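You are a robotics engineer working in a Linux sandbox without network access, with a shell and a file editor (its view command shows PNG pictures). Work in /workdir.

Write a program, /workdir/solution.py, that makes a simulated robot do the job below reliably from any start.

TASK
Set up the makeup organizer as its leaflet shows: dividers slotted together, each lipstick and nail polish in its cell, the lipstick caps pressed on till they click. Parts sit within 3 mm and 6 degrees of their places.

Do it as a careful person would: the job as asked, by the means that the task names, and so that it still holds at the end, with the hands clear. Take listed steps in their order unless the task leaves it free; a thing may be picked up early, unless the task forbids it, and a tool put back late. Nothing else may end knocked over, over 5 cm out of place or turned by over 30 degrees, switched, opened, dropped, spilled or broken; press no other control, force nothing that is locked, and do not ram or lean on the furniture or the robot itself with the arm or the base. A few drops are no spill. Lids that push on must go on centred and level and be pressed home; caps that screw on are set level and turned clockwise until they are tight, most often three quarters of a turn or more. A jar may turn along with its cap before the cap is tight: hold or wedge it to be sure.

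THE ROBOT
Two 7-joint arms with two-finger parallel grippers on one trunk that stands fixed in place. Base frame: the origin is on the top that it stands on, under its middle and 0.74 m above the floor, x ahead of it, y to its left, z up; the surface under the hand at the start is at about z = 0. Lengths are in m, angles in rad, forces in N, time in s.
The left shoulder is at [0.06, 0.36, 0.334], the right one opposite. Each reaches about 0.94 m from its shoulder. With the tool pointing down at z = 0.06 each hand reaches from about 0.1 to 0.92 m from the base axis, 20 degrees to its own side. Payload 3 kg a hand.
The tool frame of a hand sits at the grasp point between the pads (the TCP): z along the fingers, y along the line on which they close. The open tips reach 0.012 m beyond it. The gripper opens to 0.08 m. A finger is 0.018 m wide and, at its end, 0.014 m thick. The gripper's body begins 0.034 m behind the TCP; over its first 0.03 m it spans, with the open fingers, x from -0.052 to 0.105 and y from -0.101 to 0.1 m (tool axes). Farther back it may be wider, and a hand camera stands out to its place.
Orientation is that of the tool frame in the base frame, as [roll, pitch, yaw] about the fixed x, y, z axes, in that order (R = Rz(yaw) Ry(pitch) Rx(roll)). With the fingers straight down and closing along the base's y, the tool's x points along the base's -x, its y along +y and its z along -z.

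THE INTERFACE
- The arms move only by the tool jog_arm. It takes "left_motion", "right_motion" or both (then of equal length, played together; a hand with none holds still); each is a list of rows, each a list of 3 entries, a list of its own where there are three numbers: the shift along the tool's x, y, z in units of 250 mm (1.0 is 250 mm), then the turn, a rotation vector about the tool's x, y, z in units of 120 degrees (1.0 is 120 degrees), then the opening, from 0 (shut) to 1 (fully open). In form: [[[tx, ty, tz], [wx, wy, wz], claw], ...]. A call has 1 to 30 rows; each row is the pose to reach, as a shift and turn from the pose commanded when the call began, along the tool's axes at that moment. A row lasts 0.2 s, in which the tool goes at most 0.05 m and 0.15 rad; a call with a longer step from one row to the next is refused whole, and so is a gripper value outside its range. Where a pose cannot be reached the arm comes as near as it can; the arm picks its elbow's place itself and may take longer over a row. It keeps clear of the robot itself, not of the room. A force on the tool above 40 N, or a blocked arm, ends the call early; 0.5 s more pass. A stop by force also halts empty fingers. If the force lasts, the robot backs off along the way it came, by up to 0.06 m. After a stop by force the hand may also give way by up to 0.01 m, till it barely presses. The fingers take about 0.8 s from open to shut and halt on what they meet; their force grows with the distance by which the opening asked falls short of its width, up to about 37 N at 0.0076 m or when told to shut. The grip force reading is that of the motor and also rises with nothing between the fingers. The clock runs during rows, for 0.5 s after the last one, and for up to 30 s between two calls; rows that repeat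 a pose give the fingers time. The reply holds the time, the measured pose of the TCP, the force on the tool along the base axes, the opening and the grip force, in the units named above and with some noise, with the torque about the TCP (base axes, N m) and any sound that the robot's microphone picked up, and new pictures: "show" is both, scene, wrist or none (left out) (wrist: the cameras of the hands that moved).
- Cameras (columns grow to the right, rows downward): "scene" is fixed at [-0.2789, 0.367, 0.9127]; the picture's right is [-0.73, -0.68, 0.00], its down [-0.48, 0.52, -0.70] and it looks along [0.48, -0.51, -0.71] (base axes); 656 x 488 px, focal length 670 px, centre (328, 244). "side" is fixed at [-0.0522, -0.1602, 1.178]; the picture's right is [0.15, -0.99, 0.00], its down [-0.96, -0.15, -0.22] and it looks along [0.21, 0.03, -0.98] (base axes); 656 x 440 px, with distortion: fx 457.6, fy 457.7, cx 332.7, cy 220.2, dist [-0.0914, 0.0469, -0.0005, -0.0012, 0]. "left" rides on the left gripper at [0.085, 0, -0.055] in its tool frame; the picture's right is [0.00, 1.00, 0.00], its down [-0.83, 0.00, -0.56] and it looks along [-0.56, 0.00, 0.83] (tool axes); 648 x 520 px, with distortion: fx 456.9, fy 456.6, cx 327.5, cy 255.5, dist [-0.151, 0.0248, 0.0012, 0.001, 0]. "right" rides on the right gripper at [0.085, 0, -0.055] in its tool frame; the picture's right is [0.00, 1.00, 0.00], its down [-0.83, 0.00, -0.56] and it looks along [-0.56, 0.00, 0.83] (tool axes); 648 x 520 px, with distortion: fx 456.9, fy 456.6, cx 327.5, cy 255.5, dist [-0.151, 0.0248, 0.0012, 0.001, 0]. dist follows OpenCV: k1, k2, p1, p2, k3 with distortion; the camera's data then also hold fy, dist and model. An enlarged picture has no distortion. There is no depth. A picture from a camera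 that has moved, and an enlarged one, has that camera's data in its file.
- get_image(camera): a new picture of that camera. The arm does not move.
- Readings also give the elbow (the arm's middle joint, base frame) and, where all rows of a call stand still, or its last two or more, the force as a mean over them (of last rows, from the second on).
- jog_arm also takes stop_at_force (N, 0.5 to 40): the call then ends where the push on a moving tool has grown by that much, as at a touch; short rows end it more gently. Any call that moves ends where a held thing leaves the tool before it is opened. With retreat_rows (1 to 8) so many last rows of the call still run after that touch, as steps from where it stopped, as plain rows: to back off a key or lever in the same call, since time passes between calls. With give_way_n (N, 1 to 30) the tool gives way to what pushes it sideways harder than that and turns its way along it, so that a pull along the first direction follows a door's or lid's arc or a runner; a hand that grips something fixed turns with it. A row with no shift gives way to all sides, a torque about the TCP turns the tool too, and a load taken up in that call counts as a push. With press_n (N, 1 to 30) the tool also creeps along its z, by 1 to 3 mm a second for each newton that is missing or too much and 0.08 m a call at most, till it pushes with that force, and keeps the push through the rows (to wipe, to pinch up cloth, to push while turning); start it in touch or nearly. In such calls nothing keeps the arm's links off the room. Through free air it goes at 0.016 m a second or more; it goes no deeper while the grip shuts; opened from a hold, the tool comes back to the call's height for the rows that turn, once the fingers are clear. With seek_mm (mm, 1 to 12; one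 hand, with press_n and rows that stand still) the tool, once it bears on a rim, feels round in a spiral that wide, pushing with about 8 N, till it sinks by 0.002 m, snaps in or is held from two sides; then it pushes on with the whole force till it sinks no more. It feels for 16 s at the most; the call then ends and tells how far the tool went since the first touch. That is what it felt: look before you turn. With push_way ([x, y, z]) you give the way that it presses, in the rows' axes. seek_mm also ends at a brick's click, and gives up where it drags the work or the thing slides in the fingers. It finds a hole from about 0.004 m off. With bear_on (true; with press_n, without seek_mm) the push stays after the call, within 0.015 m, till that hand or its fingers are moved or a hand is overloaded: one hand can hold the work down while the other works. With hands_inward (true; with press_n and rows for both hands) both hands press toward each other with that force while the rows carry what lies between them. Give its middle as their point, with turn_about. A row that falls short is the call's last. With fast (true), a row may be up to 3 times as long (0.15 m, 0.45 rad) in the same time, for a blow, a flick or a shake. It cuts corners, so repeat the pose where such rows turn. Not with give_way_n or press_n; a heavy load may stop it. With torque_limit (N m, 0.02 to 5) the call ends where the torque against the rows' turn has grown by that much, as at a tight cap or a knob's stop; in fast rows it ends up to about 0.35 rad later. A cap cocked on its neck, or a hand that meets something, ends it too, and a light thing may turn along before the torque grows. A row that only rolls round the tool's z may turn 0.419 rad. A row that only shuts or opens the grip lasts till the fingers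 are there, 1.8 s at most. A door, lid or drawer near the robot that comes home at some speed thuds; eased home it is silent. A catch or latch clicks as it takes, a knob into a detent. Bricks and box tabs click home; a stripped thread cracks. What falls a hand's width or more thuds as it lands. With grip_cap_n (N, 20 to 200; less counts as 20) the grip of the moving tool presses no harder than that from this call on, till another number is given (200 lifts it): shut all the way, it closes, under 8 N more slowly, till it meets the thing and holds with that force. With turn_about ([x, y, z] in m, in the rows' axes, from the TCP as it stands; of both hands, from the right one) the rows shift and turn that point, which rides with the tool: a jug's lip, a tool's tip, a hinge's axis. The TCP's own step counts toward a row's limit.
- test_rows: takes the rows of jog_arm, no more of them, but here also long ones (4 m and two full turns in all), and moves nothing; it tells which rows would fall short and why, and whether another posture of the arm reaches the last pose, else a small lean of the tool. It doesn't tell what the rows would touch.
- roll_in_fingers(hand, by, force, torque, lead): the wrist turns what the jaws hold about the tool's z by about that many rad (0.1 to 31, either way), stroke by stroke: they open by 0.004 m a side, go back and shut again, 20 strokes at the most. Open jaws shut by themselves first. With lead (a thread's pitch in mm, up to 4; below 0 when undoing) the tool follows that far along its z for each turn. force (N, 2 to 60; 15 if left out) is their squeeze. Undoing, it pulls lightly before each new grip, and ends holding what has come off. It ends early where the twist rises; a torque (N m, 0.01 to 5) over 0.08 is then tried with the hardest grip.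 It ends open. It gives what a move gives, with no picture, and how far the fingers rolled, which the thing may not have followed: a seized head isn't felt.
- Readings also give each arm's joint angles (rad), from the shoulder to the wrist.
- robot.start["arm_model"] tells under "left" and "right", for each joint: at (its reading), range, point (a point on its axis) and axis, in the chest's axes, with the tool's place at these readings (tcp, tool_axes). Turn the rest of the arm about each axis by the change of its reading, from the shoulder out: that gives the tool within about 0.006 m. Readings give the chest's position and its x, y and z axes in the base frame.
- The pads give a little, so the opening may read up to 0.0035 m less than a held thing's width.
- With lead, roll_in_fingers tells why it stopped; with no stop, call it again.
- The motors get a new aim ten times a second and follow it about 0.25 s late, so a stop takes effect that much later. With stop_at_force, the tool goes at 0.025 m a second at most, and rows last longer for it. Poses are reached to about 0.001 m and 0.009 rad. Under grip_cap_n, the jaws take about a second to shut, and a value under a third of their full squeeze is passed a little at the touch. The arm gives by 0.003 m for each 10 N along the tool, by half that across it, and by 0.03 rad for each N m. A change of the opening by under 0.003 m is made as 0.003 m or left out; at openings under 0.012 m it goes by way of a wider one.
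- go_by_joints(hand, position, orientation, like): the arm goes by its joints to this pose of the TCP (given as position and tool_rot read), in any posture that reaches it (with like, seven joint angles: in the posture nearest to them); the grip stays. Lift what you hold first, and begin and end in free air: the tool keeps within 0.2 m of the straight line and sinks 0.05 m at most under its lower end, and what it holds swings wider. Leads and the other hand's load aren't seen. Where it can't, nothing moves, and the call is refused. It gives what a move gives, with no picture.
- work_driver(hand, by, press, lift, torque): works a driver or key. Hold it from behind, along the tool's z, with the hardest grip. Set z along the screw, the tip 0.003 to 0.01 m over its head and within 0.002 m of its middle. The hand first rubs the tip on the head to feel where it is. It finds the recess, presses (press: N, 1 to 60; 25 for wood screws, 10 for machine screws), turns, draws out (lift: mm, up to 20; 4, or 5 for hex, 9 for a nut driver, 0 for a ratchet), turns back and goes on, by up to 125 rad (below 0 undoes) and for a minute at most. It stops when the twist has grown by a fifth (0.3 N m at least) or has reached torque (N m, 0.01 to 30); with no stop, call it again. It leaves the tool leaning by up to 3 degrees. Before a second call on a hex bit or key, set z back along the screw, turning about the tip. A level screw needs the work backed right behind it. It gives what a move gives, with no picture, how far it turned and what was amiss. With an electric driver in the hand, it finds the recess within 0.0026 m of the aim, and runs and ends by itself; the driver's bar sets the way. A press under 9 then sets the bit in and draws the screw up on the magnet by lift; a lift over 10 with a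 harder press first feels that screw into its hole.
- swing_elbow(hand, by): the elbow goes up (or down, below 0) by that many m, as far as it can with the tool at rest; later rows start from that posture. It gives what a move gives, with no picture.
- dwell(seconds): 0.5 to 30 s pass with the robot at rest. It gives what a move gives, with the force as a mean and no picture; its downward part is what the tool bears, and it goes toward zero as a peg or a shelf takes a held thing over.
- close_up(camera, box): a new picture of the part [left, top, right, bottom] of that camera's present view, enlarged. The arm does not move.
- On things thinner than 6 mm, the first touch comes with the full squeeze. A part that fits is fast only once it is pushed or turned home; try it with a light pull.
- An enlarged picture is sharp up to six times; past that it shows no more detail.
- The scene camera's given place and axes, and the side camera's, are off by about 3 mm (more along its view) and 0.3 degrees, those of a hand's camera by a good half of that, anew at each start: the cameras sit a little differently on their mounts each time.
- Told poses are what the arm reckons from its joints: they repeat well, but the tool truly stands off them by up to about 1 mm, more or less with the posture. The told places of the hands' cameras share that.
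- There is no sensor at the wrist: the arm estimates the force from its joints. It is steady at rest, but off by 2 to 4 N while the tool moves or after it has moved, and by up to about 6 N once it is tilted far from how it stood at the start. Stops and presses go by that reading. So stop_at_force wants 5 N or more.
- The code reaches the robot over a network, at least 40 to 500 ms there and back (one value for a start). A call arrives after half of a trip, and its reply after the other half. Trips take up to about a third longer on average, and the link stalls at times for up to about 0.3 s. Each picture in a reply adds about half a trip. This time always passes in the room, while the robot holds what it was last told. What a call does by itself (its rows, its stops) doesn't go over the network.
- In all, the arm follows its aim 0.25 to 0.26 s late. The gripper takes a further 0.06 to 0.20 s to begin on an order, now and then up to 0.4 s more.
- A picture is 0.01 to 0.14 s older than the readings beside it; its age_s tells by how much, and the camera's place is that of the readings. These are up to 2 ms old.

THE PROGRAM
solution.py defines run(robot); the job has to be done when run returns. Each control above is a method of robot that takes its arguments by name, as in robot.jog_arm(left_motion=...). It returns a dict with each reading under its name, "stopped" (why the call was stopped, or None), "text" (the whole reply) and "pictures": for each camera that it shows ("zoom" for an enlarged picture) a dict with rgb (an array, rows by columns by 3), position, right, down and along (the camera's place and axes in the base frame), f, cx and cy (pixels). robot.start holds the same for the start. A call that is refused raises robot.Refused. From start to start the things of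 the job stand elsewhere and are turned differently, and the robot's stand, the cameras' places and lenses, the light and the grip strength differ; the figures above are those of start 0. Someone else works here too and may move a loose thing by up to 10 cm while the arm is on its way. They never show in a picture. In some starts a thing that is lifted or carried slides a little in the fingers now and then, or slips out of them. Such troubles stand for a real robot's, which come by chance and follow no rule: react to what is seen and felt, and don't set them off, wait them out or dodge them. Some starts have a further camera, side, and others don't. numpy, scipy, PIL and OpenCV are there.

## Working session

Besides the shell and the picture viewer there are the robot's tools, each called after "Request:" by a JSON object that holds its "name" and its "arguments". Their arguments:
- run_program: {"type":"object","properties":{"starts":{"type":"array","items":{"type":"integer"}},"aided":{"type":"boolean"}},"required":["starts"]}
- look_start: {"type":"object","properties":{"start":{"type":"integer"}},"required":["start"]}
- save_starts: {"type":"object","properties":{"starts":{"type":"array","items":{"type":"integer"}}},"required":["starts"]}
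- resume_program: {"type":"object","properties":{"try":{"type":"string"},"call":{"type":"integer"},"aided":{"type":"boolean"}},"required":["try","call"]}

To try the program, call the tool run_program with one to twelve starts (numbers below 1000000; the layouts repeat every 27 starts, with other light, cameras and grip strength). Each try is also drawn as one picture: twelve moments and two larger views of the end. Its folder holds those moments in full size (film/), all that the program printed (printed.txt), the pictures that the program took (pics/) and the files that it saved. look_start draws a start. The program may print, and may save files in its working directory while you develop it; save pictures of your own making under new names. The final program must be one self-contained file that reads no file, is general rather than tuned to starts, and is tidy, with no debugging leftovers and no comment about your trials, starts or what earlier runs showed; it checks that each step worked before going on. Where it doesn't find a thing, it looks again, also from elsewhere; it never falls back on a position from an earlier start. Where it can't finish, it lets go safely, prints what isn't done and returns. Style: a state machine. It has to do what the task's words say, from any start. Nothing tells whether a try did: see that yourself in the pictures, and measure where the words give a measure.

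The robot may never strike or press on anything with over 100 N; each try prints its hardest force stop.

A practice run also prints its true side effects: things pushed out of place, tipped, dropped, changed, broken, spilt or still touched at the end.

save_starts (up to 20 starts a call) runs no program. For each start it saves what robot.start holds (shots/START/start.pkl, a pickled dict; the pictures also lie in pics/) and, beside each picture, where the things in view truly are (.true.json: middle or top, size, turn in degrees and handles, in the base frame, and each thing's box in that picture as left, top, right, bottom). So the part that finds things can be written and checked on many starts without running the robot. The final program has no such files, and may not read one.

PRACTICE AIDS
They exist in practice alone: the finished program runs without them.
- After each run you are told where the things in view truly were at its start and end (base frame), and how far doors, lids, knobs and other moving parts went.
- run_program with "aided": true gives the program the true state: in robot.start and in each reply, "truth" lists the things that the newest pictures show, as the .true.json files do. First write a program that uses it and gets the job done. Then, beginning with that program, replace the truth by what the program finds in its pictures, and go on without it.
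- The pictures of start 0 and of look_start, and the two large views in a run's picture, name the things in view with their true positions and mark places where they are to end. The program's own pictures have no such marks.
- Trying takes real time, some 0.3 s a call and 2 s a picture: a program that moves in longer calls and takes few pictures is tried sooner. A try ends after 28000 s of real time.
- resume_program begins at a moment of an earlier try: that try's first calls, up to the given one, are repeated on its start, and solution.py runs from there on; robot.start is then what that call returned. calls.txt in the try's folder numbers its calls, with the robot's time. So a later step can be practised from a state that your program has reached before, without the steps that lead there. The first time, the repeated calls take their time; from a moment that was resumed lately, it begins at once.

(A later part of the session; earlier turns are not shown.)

```bash
cd /workdir/dev && cat src/d_things.py src/e_see.py
```

```text
# ---------------------------------------------------------------- the things and their shapes

MAT, RED, PINK, ORANGE, PURPLE, GOLD, BLACK, WOOD, DARK_WOOD, WHITE, LABEL = range(11)
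COLOURS = {RED: "red", PINK: "pink", ORANGE: "orange", PURPLE: "purple"}
LIPSTICK, POLISH, CAP = "lipstick", "nail polish", "lipstick cap"
LONG, SHORT, TRAY, RACK, LEAFLET = "long divider", "short divider", "tray", "rack", "leaflet"
SEAT = {TRAY: 10.3 * MM, RACK: 8 * MM}


def block(x, y, z, material, sharp=True):
    """A box between these bounds in mm. Only the edges of sharp solids are used for measuring."""
    bounds = np.sort([x, y, z]) * MM
    return (*bounds.mean(1), *np.diff(bounds)[:, 0] / 2, False, material, sharp)


def barrel(radius, z, material, sharp=True):
    return block((-radius, radius), (-radius, radius), z, material)[:6] + (True, material, sharp)


def spans(end, slots, width):
    """The stretches between -end and end that slots of this width leave."""
    bounds = [-end] + [slot + side * width / 2 for slot in slots for side in (-1, 1)] + [end]
    return list(zip(bounds[::2], bounds[1::2]))


class Shape:
    """Boxes and upright cylinders in a thing's own frame, whose origin is in the middle of its foot."""

    def __init__(self, solids):
        self.solids = table = np.array(solids, float)
        self.centres, self.halves = table[:, :3], table[:, 3:6]
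        self.round, self.materials, self.sharp = table[:, 6] > 0, table[:, 7].astype(int), table[:, 8] > 0
        self.bounds = np.array([(self.centres - self.halves).min(0), (self.centres + self.halves).max(0)])
        self.middle = self.bounds.mean(0)
        self.radius = norm(self.bounds[1] - self.middle)
        self.spacing = max(5 * MM, self.radius / 15)
        self.skin = self.sample_skin(self.spacing)

    def sample_skin(self, spacing):
        found = []
        for centre, half, is_round in zip(self.centres, self.halves, self.round):
            steps = [np.linspace(-1, 1, math.ceil(2 * h / spacing) + 1) for h in half]
            grid = np.stack(np.meshgrid(*steps), -1).reshape(-1, 3)
            grid = grid[abs(grid).max(1) == 1]
            if is_round:
                grid[:, :2] = unit(grid[:, :2]) * abs(grid[:, :2]).max(1, keepdims=True)
            found.append(centre + grid * half)
        found = np.concatenate(found)
        return found[np.unique(np.round(found / (spacing / 2)), axis=0, return_index=True)[1]]

    def lowest(self, rotation):
        """The height of the shape's lowest point over its origin when it is turned so."""
        reach = self.halves * abs(rotation[Z])
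        sideways = np.where(self.round, norm(reach[:, :2]), reach[:, :2].sum(1))
        return (self.centres @ rotation[Z] - sideways - reach[:, Z]).min()

    def cast(self, eye, rays):
        """How far each ray goes till it meets the shape, the solid that it meets, and the axis of that face."""
        start = eye - self.centres
        rays = np.where(abs(rays) < 1e-9, 1e-9, rays)[:, None]
        middle, reach = -start / rays, self.halves / abs(rays)
        if self.round.any():
            flat, sideways = start[self.round, :2], rays[..., :2]
            square = (sideways ** 2).sum(-1)
            closest = -(flat * sideways).sum(-1) / square
            chord = closest ** 2 - ((flat ** 2).sum(-1) - self.halves[self.round, 0] ** 2) / square
            middle[:, self.round, :2] = closest[..., None]
            reach[:, self.round, :2] = np.sqrt(np.maximum(chord, 0))[..., None]
        near = middle - reach
        enter = near.max(-1)
        enter[(enter >= (middle + reach).min(-1)) | (enter < 0)] = np.inf
        each, solid = np.arange(len(rays)), enter.argmin(1)
        return enter[each, solid], solid, near[each, solid].argmax(-1)

    def edges(self, eye, spacing):
        """Points on the edges and outlines that an eye might see, with the edges' directions."""
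        points, directions = [], []

        def add_line(middle, axis, half):
            count = max(1, round(2 * half / spacing))
            along = np.eye(3)[axis]
            points.append(middle + np.outer((np.arange(count) + 0.5) / count * 2 - 1, along) * half)
            directions.append(np.tile(along, (count, 1)))

        for centre, half, is_round in zip(self.centres[self.sharp], self.halves[self.sharp], self.round[self.sharp]):
            if is_round:
                angles = np.linspace(0, 2 * math.pi, max(8, round(2 * math.pi * half[X] / spacing)), endpoint=False)
                frames = rot(Z, angles)
                for side in (-1, 1):
                    points.append(centre + frames[..., X] * half[X] + (0, 0, side * half[Z]))
                    directions.append(frames[..., Y])
                    offset = (eye - centre)[:2]
                    if norm(offset) > 1.2 * half[X]:
                        angle = heading(offset) + side * math.acos(half[X] / norm(offset))
                        add_line(centre + rot(Z, angle)[:, X] * half[X], Z, half[Z])
            else:
                for axis, first, second in itertools.product(range(3), (-1, 1), (-1, 1)):
                    add_line(centre + np.roll((0, first, second), axis) * half, axis, half[axis])
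        return np.concatenate(points), np.concatenate(directions)


def tray_solids():
    """The label is on the front wall, at -y."""
    solids = [block((-82.3, 82.3), (-38.3, 38.3), (0, 10.3), WHITE, False),
              block((-40, 40), (-44.1, -43), (11.8, 28), LABEL)]
    for side in (-1, 1):
        solids += [block((-87, 87), (side * 38.3, side * 44), (3, 33), WHITE),
                   block((side * 82.3, side * 88), (-38.3, 38.3), (3, 33), WHITE)]
        solids += [block(x, (side * 34.1, side * 38.3), (10.3, 33), WHITE) for x in spans(82.3, (-40, 0, 40), 4.6)]
        solids += [block((side * 78.2, side * 82.3), y, (10.3, 33), WHITE) for y in spans(34.1, (-4,), 4.6)]
    return solids


@functools.lru_cache(maxsize=None)
def shape_of(kind, colour):
    if kind == LIPSTICK:
        return Shape([barrel(11.8, (0, 36), colour), barrel(8.9, (36, 55), GOLD), barrel(5.5, (55, 64), colour, False)])
    if kind == POLISH:
        return Shape([block((-15.3, 15.3), (-15.3, 15.3), (0, 36.5), colour), barrel(8.7, (36.5, 71.5), BLACK)])
    if kind == CAP:
        return Shape([barrel(11.85, (0, 34), GOLD), barrel(9.3, (-0.05, 1), BLACK, False)])
    if kind == LONG:
        return Shape([block((-81.3, 81.3), (-2, 2), (0, 14), WOOD)]
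                     + [block(x, (-2, 2), (14, 28), WOOD) for x in spans(81.3, (-40, 0, 40), 5)])
    if kind == SHORT:
        return Shape([block((-37.3, 37.3), (-2, 2), (14, 28), WOOD)]
                     + [block(x, (-2, 2), (0, 14), WOOD) for x in spans(37.3, (-4,), 5)])
    if kind == TRAY:
        return Shape(tray_solids())
    if kind == LEAFLET:
        return Shape([block((0, 3), (-211, 211), (0, 297), WHITE)])
    return Shape([block((-33.7, 33.7), (-77.7, 77.7), (0, 8), DARK_WOOD)]
                 + [block((-33.7, 33.7), y, (8, 17), DARK_WOOD) for y in spans(77.7, (-60, -20, 20, 60), 6)])


class Thing:
    """A thing of the job, and where it is believed to be.

    Its base is what it moves with: the tray, the rack, an arm, or None for the table. Its local pose is
    given in the base's frame, and is None while the thing is lost.
    """

    def __init__(self, kind, colour=None):
        self.kind, self.colour = kind, colour
        self.shape = shape_of(kind, colour)
        self.name = (COLOURS[colour] + " " if colour else "") + kind
        self.base = self.local = self.last_seen = None
        self.clicked = False

    @property
    def pose(self):
        if self.base is None or self.local is None:
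            return self.local
        return None if self.base.pose is None else self.base.pose @ self.local

    @pose.setter
    def pose(self, pose):
        self.local = pose if self.base is None else inverse(self.base.pose) @ pose

    def put_on(self, base, pose):
        self.base = base
        self.pose = pose

    def lose(self):
        self.last_seen = self.pose
        self.base = self.local = None
        self.clicked = False

    @property
    def middle(self):
        return apply(self.pose, self.shape.middle)

    @property
    def is_round(self):
        return self.kind in (LIPSTICK, CAP)

    @property
    def stands(self):
        return abs(self.pose[Z, Z]) > 0.95

    def spun(self, degrees):
        """The thing's pose, turned about the vertical through its middle."""
        middle = shift(*self.middle)
        return [middle @ turn(Z, angle * DEG) @ inverse(middle) @ self.pose for angle in degrees]

    def resting_poses(self):
        """For each way in which the thing can rest on the table, the usual first: its poses over the origin."""
        standing, lying, flat, circle = np.eye(4), turn(Y, 90 * DEG), turn(X, 90 * DEG), range(0, 360, 15)
        ways = {LIPSTICK: [(standing, [0]), (lying, circle)], POLISH: [(standing, circle[:6]), (lying, circle)],
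                CAP: [(lying, circle), (standing, [0]), (turn(Y, math.pi), [0])],
                LONG: [(standing, circle[:12]), (flat, circle)],
                SHORT: [(standing, circle), (flat, circle), (inverse(flat), circle)],
                TRAY: [(standing, circle)], RACK: [(standing, circle)]}[self.kind]
        return [[self.set_down(turn(Z, yaw * DEG) @ tilt) for yaw in yaws] for tilt, yaws in ways]

    def set_down(self, orientation):
        rotation = orientation[:3, :3]
        middle = rotation @ self.shape.middle
        return make_pose((-middle[X], -middle[Y], -self.shape.lowest(rotation)), rotation)

    def level(self):
        """Take the last traces of tilt and height out of the pose of a thing that nearly rests on its base."""
        up = self.local[Z, :3]
        axis = abs(up).argmax()
        rest = unit(up * (1, 1, 0)) if self.is_round and axis != Z else np.eye(3)[axis] * np.sign(up[axis])
        if self.kind == LEAFLET or up @ rest < math.cos(5 * DEG):
            return
        middle = shift(*self.shape.middle)
        local = self.local @ middle @ twist_pose(np.r_[0, 0, 0, np.cross(rest, up)]) @ inverse(middle)
        lift = local[Z, 3] + self.shape.lowest(local[:3, :3]) - (0 if self.base is None else SEAT[self.base.kind])
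        if abs(lift) < 2.5 * MM:
            self.local = above(local, -lift)

    def with_riders(self, riders):
        """A stand-in that has the shape of this thing together with those that sit square on it."""
        whole, solids = Thing(self.kind), [self.shape.solids]
        for rider in riders:
            its, rotation = rider.shape.solids.copy(), np.eye(3) if rider.is_round else rider.local[:3, :3]
            its[:, :3], its[:, 3:6] = apply(rider.local, its[:, :3]), its[:, 3:6] @ abs(rotation).T
            solids.append(its)
        whole.shape = Shape(np.concatenate(solids))
        return whole

    def distance(self, points):
        """How far points are from the thing's bounding box."""
        local = apply(inverse(self.pose), points)
        return norm(np.maximum(np.maximum(self.shape.bounds[0] - local, local - self.shape.bounds[1]), 0))

    def balls(self):
        skin = apply(self.pose, self.shape.skin)
        return np.column_stack([skin, np.full(len(skin), max(0.3 * MM, self.shape.spacing - 6.5 * MM))])

    def gap_to(self, pose, balls):
        shape = self.shape
        return box_gap(np.stack([shape.centres - shape.halves, shape.centres + shape.halves], 1), pose, balls)

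    def cast(self, eye, rays):
        """For unit rays in the base frame: the distance to the thing, its material there and the face's axis."""
        depth, material, face = np.full(len(rays), np.inf), np.zeros(len(rays), int), np.zeros(len(rays), int)
        offset = self.middle - eye
        near = offset @ offset - (rays @ offset) ** 2 < self.shape.radius ** 2
        if near.any():
            depth[near], solid, face[near] = self.shape.cast(apply(inverse(self.pose), eye),
                                                             rays[near] @ self.pose[:3, :3])
            material[near] = self.shape.materials[solid]
        return depth, material, face


def cast_all(things, eye, rays):
    """What each ray meets first: the distance, the material and a number for the face."""
    depth = np.where(rays[:, Z] < -1e-6, -(eye[Z] + 2 * MM) / np.minimum(rays[:, Z], -1e-6), 10.0)
    material, face = np.full(len(rays), MAT), np.full(len(rays), -1)
    for index, thing in enumerate(things):
        its_depth, its_material, its_face = thing.cast(eye, rays)
        nearer = its_depth < depth
        depth[nearer], material[nearer] = its_depth[nearer], its_material[nearer]
        face[nearer] = 3 * index + its_face[nearer]
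    return depth, material, face


# ---------------------------------------------------------------- pictures

# The hue in degrees, the saturation and the brightness of each material, all against the green mat.
PALETTE = {
    RED: ((-10, 10), (0.3, 9), (-9, 9)),
    PINK: ((14, 35), (0.3, 1.2), (-1.3, 9)),
    ORANGE: ((-55, -15), (0.36, 9), (-1.5, 9)),
    PURPLE: ((41, 76), (0.2, 9), (-9, 9)),
    GOLD: ((-84, -55), (0.3, 9), (-9, 9)),
    BLACK: ((-200, 200), (-9, 0.55), (-9, -0.85)),
    WOOD: ((-50, -14), (0.26, 0.95), (-9, 0.3)),
    DARK_WOOD: ((-35, 20), (0.15, 0.5), (-9, -0.25)),
    WHITE: ((-15, 50), (0.055, 0.25), (-0.75, 9)),
    LABEL: ((8, 36), (0.15, 0.55), (-9, -0.4))}


def between(values, bounds, softness):
    return np.clip(np.minimum(values - bounds[0], bounds[1] - values) / softness + 0.5, 0, 1)


def sample(image, pixels):
    """The values of an image at pixels, interpolated."""
    flat = np.clip(pixels.reshape(-1, 2), -10, 2000).astype(np.float32)
    padded = np.zeros((math.ceil(len(flat) / 1024) * 1024 or 1024, 2), np.float32)
    padded[:len(flat)] = flat
    values = cv2.remap(image, padded.reshape(-1, 1024, 2), None, cv2.INTER_LINEAR, borderMode=cv2.BORDER_CONSTANT)
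    return values.reshape(len(padded), -1)[:len(flat)].reshape(pixels.shape[:-1] + image.shape[2:])


class View:
    """A picture from a hand's camera."""

    def __init__(self, data, arm, robot_balls):
        self.arm, self.tool = arm, arm.pose
        axes = Rotation.from_matrix(np.column_stack([data["right"], data["down"], data["along"]])).as_matrix()
        self.told = make_pose(data["position"], axes)
        self.focal = np.array([data["f"], data.get("fy") or data["f"]])
        self.centre = np.array([data["cx"], data["cy"]])
        self.distortion = np.zeros(5) if data.get("dist") is None else np.array(data["dist"], float)
        smooth = cv2.GaussianBlur(np.ascontiguousarray(data["rgb"]).astype(np.float32), (0, 0), 0.7) + 8
        light = smooth.mean(2, keepdims=True)
        self.tones = np.sqrt(np.concatenate([light, 9 * smooth * 80 / light], 2))
        self.usable = np.zeros(smooth.shape[:2], np.float32)
        self.usable[3:-3, 3:-3] = 1
        self.hide_fingers(arm.gap, 2.5 * MM if arm.load is None else 0)
        self.hide_balls(robot_balls)
        self.shares = self.sort_colours(np.log(smooth))

    def mat_tint(self, tints):
        """The mat's colour in this picture. A camera learns it from the table just in front of the robot."""
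        rows, columns = np.nonzero(self.usable[::6, ::6])
        few = tints[6 * rows, 6 * columns]
        if self.arm.mat_tint is None:
            ground = self.at_height(6 * np.column_stack([columns, rows]), 0)
            self.arm.mat_tint = np.median(few[(abs(ground[:, X] - 0.27) < 0.17) & (abs(ground[:, Y]) < 0.6)], 0)
        green = few[norm(few[:, :2] - self.arm.mat_tint[:2]) < 0.04]
        return np.median(green, 0) if len(green) > 200 else self.arm.mat_tint

    def sort_colours(self, logs):
        """For each material, from 0 to 255, whether a pixel has its colour."""
        tints = np.dstack([logs[..., 0] - logs[..., 1], logs[..., 2] - logs[..., 1], logs.mean(2)])
        red, blue, light = cv2.split(tints - self.mat_tint(tints))
        hue, saturation = np.degrees(np.arctan2(blue, red)), np.hypot(red, blue)
        shares = {material: between(hue, hues, 5) * between(saturation, strengths, 0.04) * between(light, lights, 0.2)
                  for material, (hues, strengths, lights) in PALETTE.items()}
        shares[MAT] = between(saturation, (-9, 0.05), 0.03) * between(light, (-1.1, 9), 0.3)
        return {material: (255 * share * self.usable).astype(np.uint8) for material, share in shares.items()}

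    def share(self, material, pixels):
        return sample(self.shares[material], pixels) / np.float32(255)

    def mat_hull(self):
        """Which pixels lie within the convex hull of the mat."""
        green = cv2.erode((self.shares[MAT] > 200).astype(np.uint8), np.ones((5, 5)))
        _, labels, stats, _ = cv2.connectedComponentsWithStats(green)
        hull = ((stats[:, cv2.CC_STAT_AREA] > 1500)[labels] & (green > 0)).astype(np.uint8)
        return cv2.fillConvexPoly(hull, cv2.convexHull(cv2.findNonZero(hull)), 1) if hull.any() else hull

    def shows(self, points):
        return sample(self.usable, self.project(np.atleast_2d(points))) > 0.99

    @property
    def pose(self):
        return self.told @ self.arm.mount_error

    @property
    def eye(self):
        return self.pose[:3, 3]

    def project(self, points):
        pose = self.pose
        local = (points - pose[:3, 3]) @ pose[:3, :3]
        flat = local[..., :2] / np.maximum(local[..., 2:], 1e-3)
        x, y = flat[..., 0], flat[..., 1]
        k1, k2, p1, p2, k3 = self.distortion
        square = x * x + y * y
        held = np.minimum(square, 1.5)
        scale = 1 + held * (k1 + held * (k2 + held * k3))
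        bent = np.stack([x * scale + 2 * p1 * x * y + p2 * (square + 2 * x * x),
                         y * scale + p1 * (square + 2 * y * y) + 2 * p2 * x * y], -1)
        return np.where((square < 4)[..., None], bent, 10 * flat) * self.focal + self.centre

    def rays(self, pixels):
        flat = ((np.asarray(pixels, float) - self.centre) / self.focal).reshape(-1, 1, 2)
        if self.distortion.any() and len(flat):
            flat = cv2.undistortPointsIter(flat, np.eye(3), self.distortion, None, None, (1, 8, 0))
        return unit(np.column_stack([flat[:, 0], np.ones(len(flat))])) @ self.pose[:3, :3].T

    def at_height(self, pixels, height):
        rays = self.rays(pixels)
        return self.eye + rays * ((height - self.eye[Z]) / np.minimum(rays[:, Z], -1e-3))[:, None]

    def pixel_size(self, point):
        return norm(point - self.eye) / self.focal[0]

    def hide(self, points):
        outline = cv2.convexHull(np.clip(self.project(points), -5000, 5000).astype(np.int32))
        cv2.fillConvexPoly(self.usable, outline, 0)

    def hide_balls(self, balls):
        pose = self.pose
        rim = rot(Z, np.arange(10) * math.pi / 5)[..., X] @ pose[:3, :3].T
        for ball in balls[(balls[:, :3] - pose[:3, 3]) @ pose[:3, Z] > balls[:, 3] + 0.03]:
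            self.hide(ball[:3] + rim * ball[3] * 1.1)

    def hide_fingers(self, gap, margin):
        for side in (-1, 1):
            inner = side * (gap / 2 - margin)
            for box in ([(-0.012, inner, -0.013), (0.012, side * (gap / 2 + 0.019), 0.014)],
                        [(-0.013, side * (gap / 2 + 0.001), -0.04), (0.013, side * (gap / 2 + 0.029), -0.006)]):
                self.hide(apply(self.tool, box_corners(np.array([box]))))


class Outline:
    """The edges of a thing that a view shows, each with how the picture changes across it."""

    STEP = 0.5

    def __init__(self, thing, view, others, reach):
        self.view = view
        eye = view.eye
        pixel = view.pixel_size(thing.middle)
        points, directions = thing.shape.edges(apply(inverse(thing.pose), eye), max(4 * pixel, thing.shape.radius / 50))
        placed = apply(thing.pose, points)
        pixels = view.project(placed)
        along = view.project(apply(thing.pose, points + 1e-4 * directions)) - pixels
        keep = (sample(view.usable, pixels) > 0.99) & (norm(along) > 0.25e-4 / pixel)
        points, placed, pixels, normals = points[keep], placed[keep], pixels[keep], unit(along[keep])[:, ::-1] * (1, -1)
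        things = [thing] + others
        visible = cast_all(things, eye, unit(placed - eye))[0] > norm(placed - eye) - 0.4 * MM
        (depth, material, face), (depth_after, material_after, face_after) = (
            cast_all(things, eye, view.rays(pixels + side * 0.2 * normals)) for side in (-1, 1))
        keep = visible & ((material != material_after) | (face != face_after) | (abs(depth - depth_after) > 2 * MM))
        self.points, self.pixels, self.normals = points[keep], pixels[keep], normals[keep]
        self.sides = material[keep], material_after[keep]
        self.offsets = np.arange(-round(reach) - 2, round(reach) + 2.1, self.STEP)
        self.strength = self.edge_strength()

    def edge_strength(self):
        along = self.normals[:, ::-1] * (1, -1)
        steps = np.concatenate([self.offsets[:1] - self.STEP, self.offsets, self.offsets[-1:] + self.STEP])
        line = self.pixels[:, None] + steps[:, None] * self.normals[:, None]
        tones = sum(sample(self.view.tones, line + k * along[:, None]) for k in (-1.5, 0, 1.5)) / 3
        change = norm(tones[:, 2:] - tones[:, :-2]) * (sample(self.view.usable, line[:, 1:-1]) > 0.99)
        strength = change ** 2 / (change.max(1, keepdims=True) ** 2 + 0.35 ** 2)
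        return strength

    def travel(self, pose):
        """How far each point lies along its normal with the thing at another pose, in pixels."""
        return ((self.view.project(apply(pose, self.points)) - self.pixels) * self.normals).sum(1)

    def pull(self, travel, width):
        """For each point, the way to the edge near it and how much that edge counts."""
        away = self.offsets - travel[:, None]
        weights = self.strength ** 1.5 * np.exp(-0.5 * (away / width) ** 2)
        total = weights.sum(1) + 1e-9
        return (weights * away).sum(1) / total, total / (total + 0.3)

    def support(self, travel):
        """For each point, from 0 to 1, whether the picture has an edge right there."""
        return (self.strength * (abs(self.offsets - travel[:, None]) <= 0.75)).max(1)


def fit_edges(thing, views, others, spread, frame=None, reach=2.5 * MM):
    """Move a thing till its edges lie on those in the views, and tell the share of them that do.

    The spread says how far it may be off along and about the frame's axes. The thing also keeps how well each of
    these six numbers was pinned down.
    """
    frame = shift(*thing.middle) if frame is None else frame
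    start = inverse(frame) @ thing.pose
    spread = np.array(spread, float)
    twist = np.zeros(6)
    pixel = min(view.pixel_size(thing.middle) for view in views)
    for search in (max(reach / pixel, 3), 3):
        outlines = [Outline(thing, view, others, search * pixel / view.pixel_size(thing.middle)) for view in views]
        outlines = [outline for outline in outlines if len(outline.points) > 5]
        if not outlines:
            return 0.0
        slopes = [np.column_stack([outline.travel(frame @ twist_pose(twist + step) @ start) for step in 1e-5 * np.eye(6)])
                  / 1e-5 for outline in outlines]
        change = np.zeros(6)
        for width in np.repeat(np.geomspace(search / 2, 1.0, 6), 3):
            information, push = np.diag(spread ** -2), -(twist + change) / spread ** 2
            for outline, slope in zip(outlines, slopes):
                way, weight = outline.pull(slope @ change, width)
                weighted = slope.T * weight / 4
                information += weighted @ slope
                push += weighted @ way
            change += np.linalg.solve(information, push) * min(2.0, 1 + 1 / width ** 2)
        twist += change
        thing.pose = frame @ twist_pose(twist) @ start
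    thing.information = information
    return np.concatenate([outline.support(slope @ change) for outline, slope in zip(outlines, slopes)]).mean()


class Likeness:
    """How much better a view's colours agree with a thing than with what lies behind it."""

    def __init__(self, thing, view, others, grid):
        self.view, self.main = view, thing.shape.materials[0]
        eye, middle = view.eye, thing.middle
        sideways = unit(np.cross(middle - eye, (0.8, 0.6, 0)))
        steps = np.linspace(-1.2, 1.2, grid) * thing.shape.radius
        points = middle + steps[:, None, None] * sideways + steps[:, None] * unit(np.cross(middle - eye, sideways))
        rays = unit(points - eye).reshape(-1, 3)
        depth, materials, _ = thing.cast(eye, rays)
        inside = np.isfinite(depth)
        around = cv2.erode(np.minimum(depth, 9).reshape(grid, grid), np.ones((grid // 20 * 2 + 1,) * 2)).ravel()
        keep = around < 9
        rays, inside, materials = rays[keep], inside[keep], materials[keep]
        depth = np.where(inside, depth[keep], around[keep])
        depth_behind, behind, _ = cast_all(others, eye, rays)
        stands_out = (behind != materials) & ~((behind == DARK_WOOD) & (materials == WOOD))
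        keep = np.where(inside, (depth < depth_behind + 1 * MM) & stands_out, behind == MAT)
        self.whole = max(1, inside.sum())
        self.points = (eye + rays * depth[:, None])[keep]
        self.materials, self.behind = np.where(inside, materials, -1)[keep], behind[keep]

    def scores(self, shifts=np.zeros((1, 3))):
        """For each shift of the thing, the evidence for it and the most that there could be."""
        view = self.view
        pixels = view.project(self.points + shifts[:, None])
        usable = sample(view.usable, pixels)
        evidence = np.zeros(len(shifts))
        for material, behind in set(zip(self.materials, self.behind)):
            these = (self.materials == material) & (self.behind == behind)
            if material < 0:
                evidence -= view.share(self.main, pixels[:, these]).sum(1)
            else:
                own = view.share(material, pixels[:, these])
                bare = np.maximum(view.share(MAT, pixels[:, these]), view.share(behind, pixels[:, these]))
                evidence += (0.1 * usable[:, these] + 0.9 * own - 1.1 * (1 - own) * bare).sum(1)
        return evidence, usable @ (self.materials >= 0)


def judge(thing, views, others):
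    """How well the views agree with a thing, from -1 to 1, and how many whole sights of it they add up to."""
    evidence = possible = sights = 0
    for view in views:
        likeness = Likeness(thing, view, others, 51)
        scores, most = likeness.scores(shift_grid(2.5 * view.pixel_size(thing.middle), 1))
        best = scores.argmax()
        evidence, possible, sights = evidence + scores[best], possible + most[best], sights + most[best] / likeness.whole
    return evidence / max(1, possible), sights


def shift_grid(reach, count):
    steps = np.linspace(-reach, reach, 2 * count + 1)
    return np.array([(x, y, 0) for x in steps for y in steps])


def match_colours(thing, views, others, poses, shifts, grid=41):
    """Put a thing at the best of these poses, each tried with all the shifts."""
    best = (-np.inf, thing.pose)
    for thing.pose in poses:
        scores = sum(Likeness(thing, view, others, grid).scores(shifts)[0] for view in views) - norm(shifts)
        if scores.max() > best[0]:
            best = (scores.max(), shift(*shifts[scores.argmax()]) @ thing.pose)
    thing.pose = best[1]
```

```bash
cd /workdir/dev && cat src/f_find.py src/g_plan.py
```

```text
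# ---------------------------------------------------------------- finding the things

ON_TABLE = (4 * MM, 4 * MM, 0.6 * MM, 0.2 * DEG, 0.2 * DEG, 4 * DEG)
CLEAR_LIKENESS, FAIR_LIKENESS, POOR_LIKENESS = 0.6, 0.33, 0.1
SHARP_FIT = 0.58
RACK_SLOTS = [shift(y=y * MM, z=SEAT[RACK]) for y in (60, 20, -20, -60)]


def showing(thing, views):
    """The views that hold some of a thing, those with the most of it first."""
    counts = [view.shows(apply(thing.pose, thing.shape.skin[::7])).sum() for view in views]
    return [views[k] for k in np.argsort(counts, kind="stable")[::-1] if counts[k]]


class Table:
    """Everything on the table, kept up to date with the pictures."""

    def __init__(self):
        self.leaflet, self.tray, self.rack = Thing(LEAFLET), Thing(TRAY), Thing(RACK)
        dividers = [Thing(LONG), Thing(SHORT), Thing(SHORT), Thing(SHORT)]
        for divider, slot in zip(dividers, RACK_SLOTS):
            divider.base, divider.local = self.rack, slot
        self.parts = dividers + [Thing(kind, None if kind == CAP else colour)
                                 for kind in (POLISH, LIPSTICK, CAP) for colour in COLOURS]
        self.things = [self.leaflet, self.tray, self.rack] + self.parts

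    def known(self, *but):
        return [thing for thing in self.things if thing.pose is not None and thing not in but]

    def lost(self):
        return [thing for thing in self.things if thing.local is None]

    def riders(self, base):
        return [thing for thing in self.parts if thing.base is base]

    def update(self, views):
        """Check all that is believed against new views, and look for what is lost or has come into view."""
        unseen = [thing for thing in self.things
                  if thing.pose is not None and thing.base is None and not self.review(thing, views)]
        for thing in self.lost():
            self.find(thing, views)
        for thing in unseen:
            if thing in self.parts:
                self.find_moved(thing, views)

    def review(self, thing, views):
        """Follow a thing that is not quite where it was, or give it up for lost. Tells whether it was in view."""
        views = showing(thing, views)
        likeness, sights = judge(thing, views, self.known(thing))
        if sights < 0.4:
            return False
        if likeness < FAIR_LIKENESS:
            believed = thing.pose
            better, sights = self.settle(thing, views, 8 * MM)
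            if better < max(FAIR_LIKENESS, likeness + 0.15) or sights < 0.4:
                thing.pose = believed
                if likeness < POOR_LIKENESS:
                    thing.lose()
        return True

    def measure(self, thing, views):
        """Measure a thing that rests near its believed pose. Tells the share of its edges that were found."""
        thing.level()
        start, others, best = thing.pose, self.known(thing), (0.0, thing.pose)
        reach = max(2.5 * MM, 0.04 * thing.shape.radius)
        for x, y in ((0, 0), (0, 1), (0, -1), (1, 0), (-1, 0)) if views else ():
            thing.pose = shift(*start[:2, :2] @ (x * reach, y * reach)) @ start
            best = max(best, (fit_edges(thing, views, others, ON_TABLE, reach=reach), thing.pose), key=lambda b: b[0])
            if best[0] > SHARP_FIT:
                break
        thing.pose = best[1]
        return best[0]

    def settle(self, thing, views, reach):
        """Measure a thing that may be some way from its believed pose, and judge the result."""
        others = self.known(thing)
        spins = [0] if thing.is_round and thing.stands else [0, -4, 4, -8, 8]
        match_colours(thing, views[:3], others, thing.spun(spins), shift_grid(reach, 4))
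        self.measure(thing, views)
        return judge(thing, views, others)

    def find(self, thing, views):
        if thing is self.leaflet:
            return self.find_leaflet(views)
        whole = thing.with_riders(self.riders(thing)) if self.riders(thing) else thing
        thing.pose = self.search(whole, views, self.patches(thing, views), FAIR_LIKENESS)
        return thing.pose is not None

    def find_moved(self, thing, views):
        believed = thing.pose
        patches = [patch for patch in self.patches(thing, views) if norm(patch[0] - thing.middle) < 0.13]
        thing.pose = None
        found = self.search(thing, views, patches, 0.5)
        thing.pose = believed if found is None else found

    def find_leaflet(self, views):
        leaflet = self.leaflet
        leaflet.pose = shift(0.5, 0, 0) @ turn(Y, 30 * DEG)
        for reach, count, turns in ((0.3, 12, (-10, 0, 10)), (0.03, 5, range(-9, 10, 3)), (0.006, 3, (-1, 0, 1))):
            match_colours(leaflet, views, [], leaflet.spun(turns), shift_grid(reach, count), 25)
        fit_edges(leaflet, views, [], ON_TABLE, reach=8 * MM)
        likeness, sights = judge(leaflet, views, [])
        if likeness < FAIR_LIKENESS or sights < 0.3:
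            leaflet.pose = None
        return leaflet.pose is not None

    def patches(self, thing, views):
        """Places on the mat with a thing's colour and no known thing to account for it, the widest first."""
        material, stride, found = thing.shape.materials[0], 3, []
        alike = [other for other in self.known() if other.kind in (LEAFLET, RACK, LONG, SHORT)
                 or material in other.shape.materials or material in (WOOD, DARK_WOOD)]
        for view in views:
            coloured = view.shares[material][::stride, ::stride] > 128
            mask = np.zeros(coloured.shape, np.uint8)
            rows, columns = np.nonzero(coloured & (view.mat_hull[::stride, ::stride] > 0))
            pixels = np.column_stack([columns, rows]) * stride
            for offset in ((0, 0), (4, 4), (-4, -4), (4, -4), (-4, 4)):
                pixels = pixels[cast_all(alike, view.eye, view.rays(pixels + offset))[1] == MAT]
            mask[pixels[:, 1] // stride, pixels[:, 0] // stride] = 1
            mask = cv2.morphologyEx(mask, cv2.MORPH_CLOSE, np.ones((3, 3)))
            _, _, stats, centres = cv2.connectedComponentsWithStats(mask)
            places = view.at_height(centres[1:] * stride, min(thing.shape.middle[Z], 0.025))
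            areas = stats[1:, cv2.CC_STAT_AREA] * (stride * view.pixel_size(places)) ** 2
            found += [(area, place, view) for area, place in zip(areas, places) if area > 0.04 * thing.shape.radius ** 2]
        return [patch[1:] for patch in sorted(found, key=lambda patch: -patch[0])]

    def search(self, thing, views, patches, least):
        """The pose near one of the patches at which the thing agrees best with the views, or None."""
        others, radius = self.known(), thing.shape.radius
        best = (least, None)
        for poses, (place, view) in itertools.product(thing.resting_poses(), patches[:5]):
            seeing = [view] + [other for other in views if other is not view and other.shows(place)[0]]
            match_colours(thing, seeing[:2], others, [shift(*place[:2]) @ pose for pose in poses],
                          shift_grid(0.55 * radius, 6), 25 if radius < 0.06 else 41)
            likeness, sights = self.settle(thing, seeing, 0.12 * radius)
            if likeness > best[0] and sights > 0.55:
                best = (likeness, thing.pose)
                if likeness > CLEAR_LIKENESS and not (thing.kind == CAP and thing.stands):
                    break
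        thing.pose = None
        return best[1]


MOUNT_SPREAD = np.repeat([2 * MM, 0.3 * DEG], 3)
POSTURE_SPREAD = np.repeat([0.35 * MM, 0.06 * DEG], 3)


def calibrate(arm, views, table):
    """Work out from views of the tray how a camera sits on its hand. Tells how far the views disagree."""
    tray, others = table.tray, table.known(table.tray)
    tray.level()
    for reach in (5 * MM, 2 * MM):
        start, frame = tray.pose, shift(*tray.middle)
        weights = np.concatenate([MOUNT_SPREAD, (0.01, 0.01, 0.4 * MM, 0.1 * DEG, 0.1 * DEG, 5 * DEG)]) ** -2
        normal, push = np.diag(weights), -weights * np.r_[twist_between(np.eye(4), arm.mount_error), np.zeros(6)]
        sightings = []
        for view in views:
            tray.pose = start
            if fit_edges(tray, [view], others, np.repeat([5 * MM, 1 * DEG], 3), reach=reach) > 0.4:
                seen = twist_between(frame, tray.pose @ inverse(start) @ frame)
                weight = np.linalg.inv(np.linalg.inv(tray.information) + np.diag(POSTURE_SPREAD ** 2))
                slope = np.hstack([-adjoint(inverse(frame) @ view.pose), np.eye(6)])
                normal, push = normal + slope.T @ weight @ slope, push + slope.T @ weight @ seen
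                sightings.append((slope, seen))
        errors = np.linalg.solve(normal, push)
        arm.mount_error = arm.mount_error @ twist_pose(errors[:6])
        tray.pose = frame @ twist_pose(errors[6:]) @ inverse(frame) @ start
    if len(sightings) < max(4, len(views) - 1):
        return np.inf
    return max(norm((slope @ errors - seen)[:2]) for slope, seen in sightings)


# ---------------------------------------------------------------- where the parts belong, and how to get them there

COLUMNS = dict(zip(COLOURS, (-60, -20, 20, 60)))
CIRCLE = np.radians(np.arange(0, 360, 15))
CAP_SEAT, CAP_LOOSE = 36 * MM, 10 * MM


class Place:
    """A place in the tray, whose label is at -y. A cap's place is on the lipstick in that cell."""

    def __init__(self, table, kind, colour, x, y, yaws):
        self.table, self.kind, self.colour = table, kind, colour
        self.local, self.yaws = shift(x * MM, y * MM, SEAT[TRAY]), yaws
        self.parts = [part for part in table.parts if part.kind == kind and part.colour in (None, colour)]
        self.lipstick = next((part for part in table.parts
                              if kind == CAP and (part.kind, part.colour) == (LIPSTICK, colour)), None)
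        self.name = "cap of the " + self.lipstick.name if kind == CAP else self.parts[0].name

    def poses(self):
        seat = self.table.tray.pose @ self.local
        if self.kind == CAP:
            seat = make_pose(apply(self.lipstick.pose, (0, 0, CAP_SEAT)), seat[:3, :3])
        return [seat @ turn(Z, yaw) for yaw in self.yaws]

    def miss(self, thing):
        """How far a thing is from this place: its middle in metres, and its turn in radians."""
        poses = self.poses()
        if thing.is_round:
            angle = math.acos(min(1, thing.pose[:3, Z] @ poses[0][:3, Z]))
        else:
            angle = min(norm(twist_between(pose, thing.pose)[3:]) for pose in poses)
        return norm(thing.middle - apply(poses[0], thing.shape.middle)), angle

    def occupant(self, distance=2.7 * MM, angle=5.5 * DEG):
        if self.table.tray.pose is None or (self.kind == CAP and self.lipstick.base is not self.table.tray):
            return None
        return next((part for part in self.parts
                     if part.base is self.table.tray and (np.array(self.miss(part)) < (distance, angle)).all()), None)

    def is_done(self):
        part = self.occupant()
        return part is not None and (part.clicked or self.kind != CAP)


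def leaflet_places(table):
    """The places in the order of the leaflet's steps."""
    return ([Place(table, LONG, None, 0, -4, (0, math.pi))]
            + [Place(table, SHORT, None, x, 0, (math.pi / 2,)) for x in (0, -40, 40)]
            + [Place(table, LIPSTICK, colour, x, -20, CIRCLE) for colour, x in COLUMNS.items()]
            + [Place(table, CAP, colour, x, -20, CIRCLE) for colour, x in COLUMNS.items()]
            + [Place(table, POLISH, colour, x, 16, CIRCLE[::6]) for colour, x in COLUMNS.items()])


HOVER = 0.085
PITCHES = np.radians([0, 12, -12, 25, -25, 38, -38, 46, 52])
RELEASE_PLAY = 7 * MM
TABLE_MARGIN = 2.5 * MM
EASY_POSTURE = 0.25

# Where the fingers may take each kind: towards the camera and up from the foot, the width there (all mm), the cost.
GRIPS = {LONG: [(20, 28, 4, 0), (-20, 28, 4, 0.6), (58, 28, 4, 0.8)], SHORT: [(-18, 28, 4, 0), (18, 28, 4, 0.5)],
         LIPSTICK: [(0, 53, 17.8, 0), (0, 29, 23.6, 0.3)], POLISH: [(0, 65, 17.4, 0), (0, 53, 17.4, 0.3)],
         CAP: [(0, 27, 23.7, 0), (0, 17, 23.7, 0.2), (0, 7, 23.7, 0.4)]}

Grasp = collections.namedtuple("Grasp", "cost thing pose hold width opening")
Reach = collections.namedtuple("Reach", "cost arm pose joints")
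Pick = collections.namedtuple("Pick", "cost grasp reach")


def tightness(gap):
    return 80 * max(0, 0.009 - gap)


def tilt(pose):
    """The angle between a tool and straight down."""
    return math.acos(np.clip(-pose[Z, Z], -1, 1))


def around(balls, point, distance=0.3):
    return balls[norm(balls[:, :3] - point) < distance + balls[:, 3]]


def grip_frames(thing):
    """The most upright tool poses that take a thing, each with the width and the cost."""
    pose, found = thing.pose, []
    if thing.kind in (LONG, SHORT):
        lines = [side * pose[:3, Y] for side in (-1, 1) if abs(pose[Z, Y]) < 0.75]
    elif abs(pose[Z, Z]) > 0.995:
        lines = rot(Z, CIRCLE + heading(pose[:3, X]))[..., X]
    else:
        lines = [side * unit(np.cross(pose[:3, Z], (0, 0, 1))) for side in (-1, 1)]
    for closing in lines:
        down = unit(closing * closing[Z] - (0, 0, 1))
        axes = np.column_stack([np.cross(closing, down), closing, down])
        side = np.sign(axes[:, X] @ pose[:3, X])
        found += [(make_pose(apply(pose, (side * x * MM, 0, z * MM)), axes), width * MM, cost)
                  for x, z, width, cost in GRIPS[thing.kind]]
    return found


class Planner:
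    """Chooses how to take a thing and where to let go of it. It holds for one state of the table."""

    def __init__(self, room, shunned):
        self.room, self.table, self.shunned = room, room.table, shunned
        self.reaches, self.puts = {}, {}

    def reach(self, arm, pose):
        """How an arm comes straight down to a tool pose, or None."""
        key = (arm.name, *pose.round(3).ravel())
        if key not in self.reaches:
            self.reaches[key] = self.room.best_posture(arm, [above(pose, HOVER), pose], shun=self.shunned)
        return self.reaches[key] and Reach(self.reaches[key][0], arm, pose, self.reaches[key][1])

    def grasps(self, thing, *ignored):
        """The grasps that the surroundings leave room for, the best first."""
        room, own, found = self.room, thing.balls(), []
        balls = around(room.obstacles(*ignored), thing.middle)
        for (frame, width, cost), pitch in itertools.product(grip_frames(thing), PITCHES):
            pose = frame @ turn(Y, pitch)
            rise = max(0, TABLE_MARGIN - room.hand_height(pose, width + 0.02))
            pose = above(pose, rise)
            if rise > 6.5 * MM or box_gap(hand_boxes(width + 3 * MM), pose, own) < 0.8 * MM:
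                continue
            gap, opening = max((room.hand_gap(pose, width + play, balls), width + play) for play in (0.009, 0.018))
            hold = inverse(pose) @ thing.pose
            if thing.is_round:
                hold = hold @ turn(Z, heading(hold[Y, :3]) - math.pi / 2)
            if gap > 2 * MM:
                found.append(Grasp(cost + 0.5 * abs(pitch) + tightness(gap), thing, pose, hold, width, opening))
        return sorted(found, key=lambda grasp: grasp.cost)

    def picks(self, grasps, bound=lambda: np.inf):
        """The grasps that an arm can reach, for as long as they may cost less than the bound."""
        for grasp in grasps:
            if grasp.cost + EASY_POSTURE > bound():
                return
            for arm in self.room.arms:
                reach = self.reach(arm, grasp.pose)
                if reach and grasp.cost + reach.cost < bound():
                    yield Pick(grasp.cost + reach.cost, grasp, reach)

    def put(self, arm, grasp, goals, least_gap):
        """The easiest way to bring a held thing to one of the goals, or None."""
        room, opening, options, best = self.room, grasp.width + RELEASE_PLAY, [], None
        poses = [goal @ inverse(grasp.hold) for goal in goals]
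        if tilt(poses[0]) > 55 * DEG or room.hand_height(poses[0], opening) < TABLE_MARGIN - 1 * MM:
            return None
        balls = around(room.obstacles(grasp.thing), goals[0][:3, 3])
        for pose in poses:
            gap = room.hand_gap(pose, opening, balls)
            if gap > least_gap:
                options.append((tightness(gap) + tilt(pose), pose))
        for cost, pose in sorted(options, key=lambda option: option[0]):
            if best and cost + EASY_POSTURE > best.cost:
                break
            reach = self.reach(arm, pose)
            if reach and (best is None or cost + reach.cost < best.cost):
                best = reach._replace(cost=cost + reach.cost)
        return best

    def put_in(self, arm, grasp, place):
        key = (arm.name, place, *grasp.hold.round(3).ravel())
        if key not in self.puts:
            goals = [above(pose, CAP_LOOSE if place.kind == CAP else 0) for pose in place.poses()]
            self.puts[key] = self.put(arm, grasp, goals, 1.2 * MM)
        return self.puts[key]

    def direct_pick(self, things, place, good_enough=0.0):
        """The best pick from which one of the things can go straight to the place, or None."""
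        best = Pick(np.inf, None, None)
        grasps = sorted((grasp for thing in things for grasp in self.grasps(thing)), key=lambda grasp: grasp.cost)
        grasps = [grasp for grasp in grasps if tilt(place.poses()[0] @ inverse(grasp.hold)) < 55 * DEG]
        for pick in self.picks(grasps, lambda: best.cost - EASY_POSTURE if best.cost > good_enough else 0):
            put = self.put_in(pick.reach.arm, pick.grasp, place)
            if put and pick.cost + put.cost < best.cost:
                best = pick._replace(cost=pick.cost + put.cost)
        return best if best.grasp else None

    def free_spots(self, thing):
        """Open places on the table, the best first."""
        spots = np.array([(x, y) for x in np.arange(0.2, 0.58, 0.025) for y in np.arange(-0.55, 0.4, 0.025)])
        balls = self.room.obstacles(thing)
        balls = balls[balls[:, Z] < 0.2][::5]
        space = np.array([(norm(balls[:, :2] - spot) - balls[:, 3]).min() for spot in spots]) - thing.shape.radius
        score = np.minimum(space, 0.08) - 0.08 * norm(spots - (0.36, -0.05))
        score[space < 0.015] = -np.inf
        found = []
        while len(found) < 5 and np.isfinite(score.max()):
            found.append(spots[score.argmax()])
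            score[norm(spots - found[-1]) < 0.12] = -np.inf
        return found

    def set_downs(self, arm, grasp):
        """Ways to put a held thing down on an open place: standing if it can be, else lying in one of many turns."""
        thing = grasp.thing
        lying = [] if thing.kind in (LONG, SHORT) else [turn(axis, side * math.pi / 2)
                                                        for axis in (Y, X) for side in (-1, 1)]
        for way, spot in itertools.product([np.eye(4)] + lying, self.free_spots(thing)):
            goals = [shift(*spot) @ thing.set_down(turn(Z, yaw) @ way) for yaw in CIRCLE]
            for group in [goals] if way[Z, Z] > 0.5 else [goals[k:k + 3] for k in range(0, len(goals), 3)]:
                put = abs(way[Z, Y]) < 0.5 or not thing.is_round
                put = put and self.put(arm, grasp, group, 4 * MM)
                if put:
                    yield put

    def put_aside(self, arm, grasp, place):
        """Where to put down a thing that cannot go to its place as it is held, and how much that helps (0 to 2)."""
        thing, best = grasp.thing, (-1, None)
        believed = thing.base, thing.local
        for put in itertools.islice(self.set_downs(arm, grasp), 16):
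            if place is None:
                return 2, put
            thing.put_on(None, put.pose @ grasp.hold)
            if self.direct_pick([thing], place, np.inf):
                best = (2, put)
            elif best[0] < 1:
                best = max(best, (int(thing.pose[Z, Z] > 0.95 or self.can_stand_up(thing)), put), key=lambda b: b[0])
            thing.base, thing.local = believed
            if best[0] == 2:
                break
        return best

    def can_stand_up(self, thing):
        return any(True for _ in self.picks([grasp for grasp in self.grasps(thing) if self.stands_up(grasp)]))

    def stands_up(self, grasp):
        return self.room.hand_height(inverse(grasp.hold), grasp.opening) > TABLE_MARGIN - 1 * MM

    def relay_pick(self, things, place):
        """The best pick from which one of the things can be put down where it is easier to take, or None."""
        best, tried = (-1, None), collections.Counter()
        grasps = [grasp._replace(cost=grasp.cost + (0 if self.stands_up(grasp) else 1.5))
                  for thing in things for grasp in self.grasps(thing)]
        picks = list(itertools.islice(self.picks(sorted(grasps, key=lambda grasp: grasp.cost)), 40))
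        for pick in sorted(picks, key=lambda pick: pick.cost):
            sort = (pick.reach.arm, round(pick.grasp.hold[Z, Z], 1), round(pick.grasp.hold[X, Z], 1))
            tried[sort] += 1
            if tried[sort] == 1 and len(tried) <= 5:
                best = max(best, (self.put_aside(pick.reach.arm, pick.grasp, place)[0], pick), key=lambda b: b[0])
                if best[0] == 2:
                    break
        return best[1]

    def clearing_pick(self, things):
        """A pick that takes away a part that stands in the way of one of the things, or None."""
        pairs = [(norm(part.middle - thing.middle), thing, part) for thing in things for part in self.table.parts
                 if part is not thing and part.base is None and part.pose is not None]
        for must_free in (True, False):
            for distance, thing, part in sorted(pairs, key=lambda pair: pair[0]):
                if distance < 0.13 and (not must_free or any(True for _ in self.picks(self.grasps(thing, part)))):
                    pick = self.relay_pick([part], None)
                    if pick:
                        return pick
        return None
```

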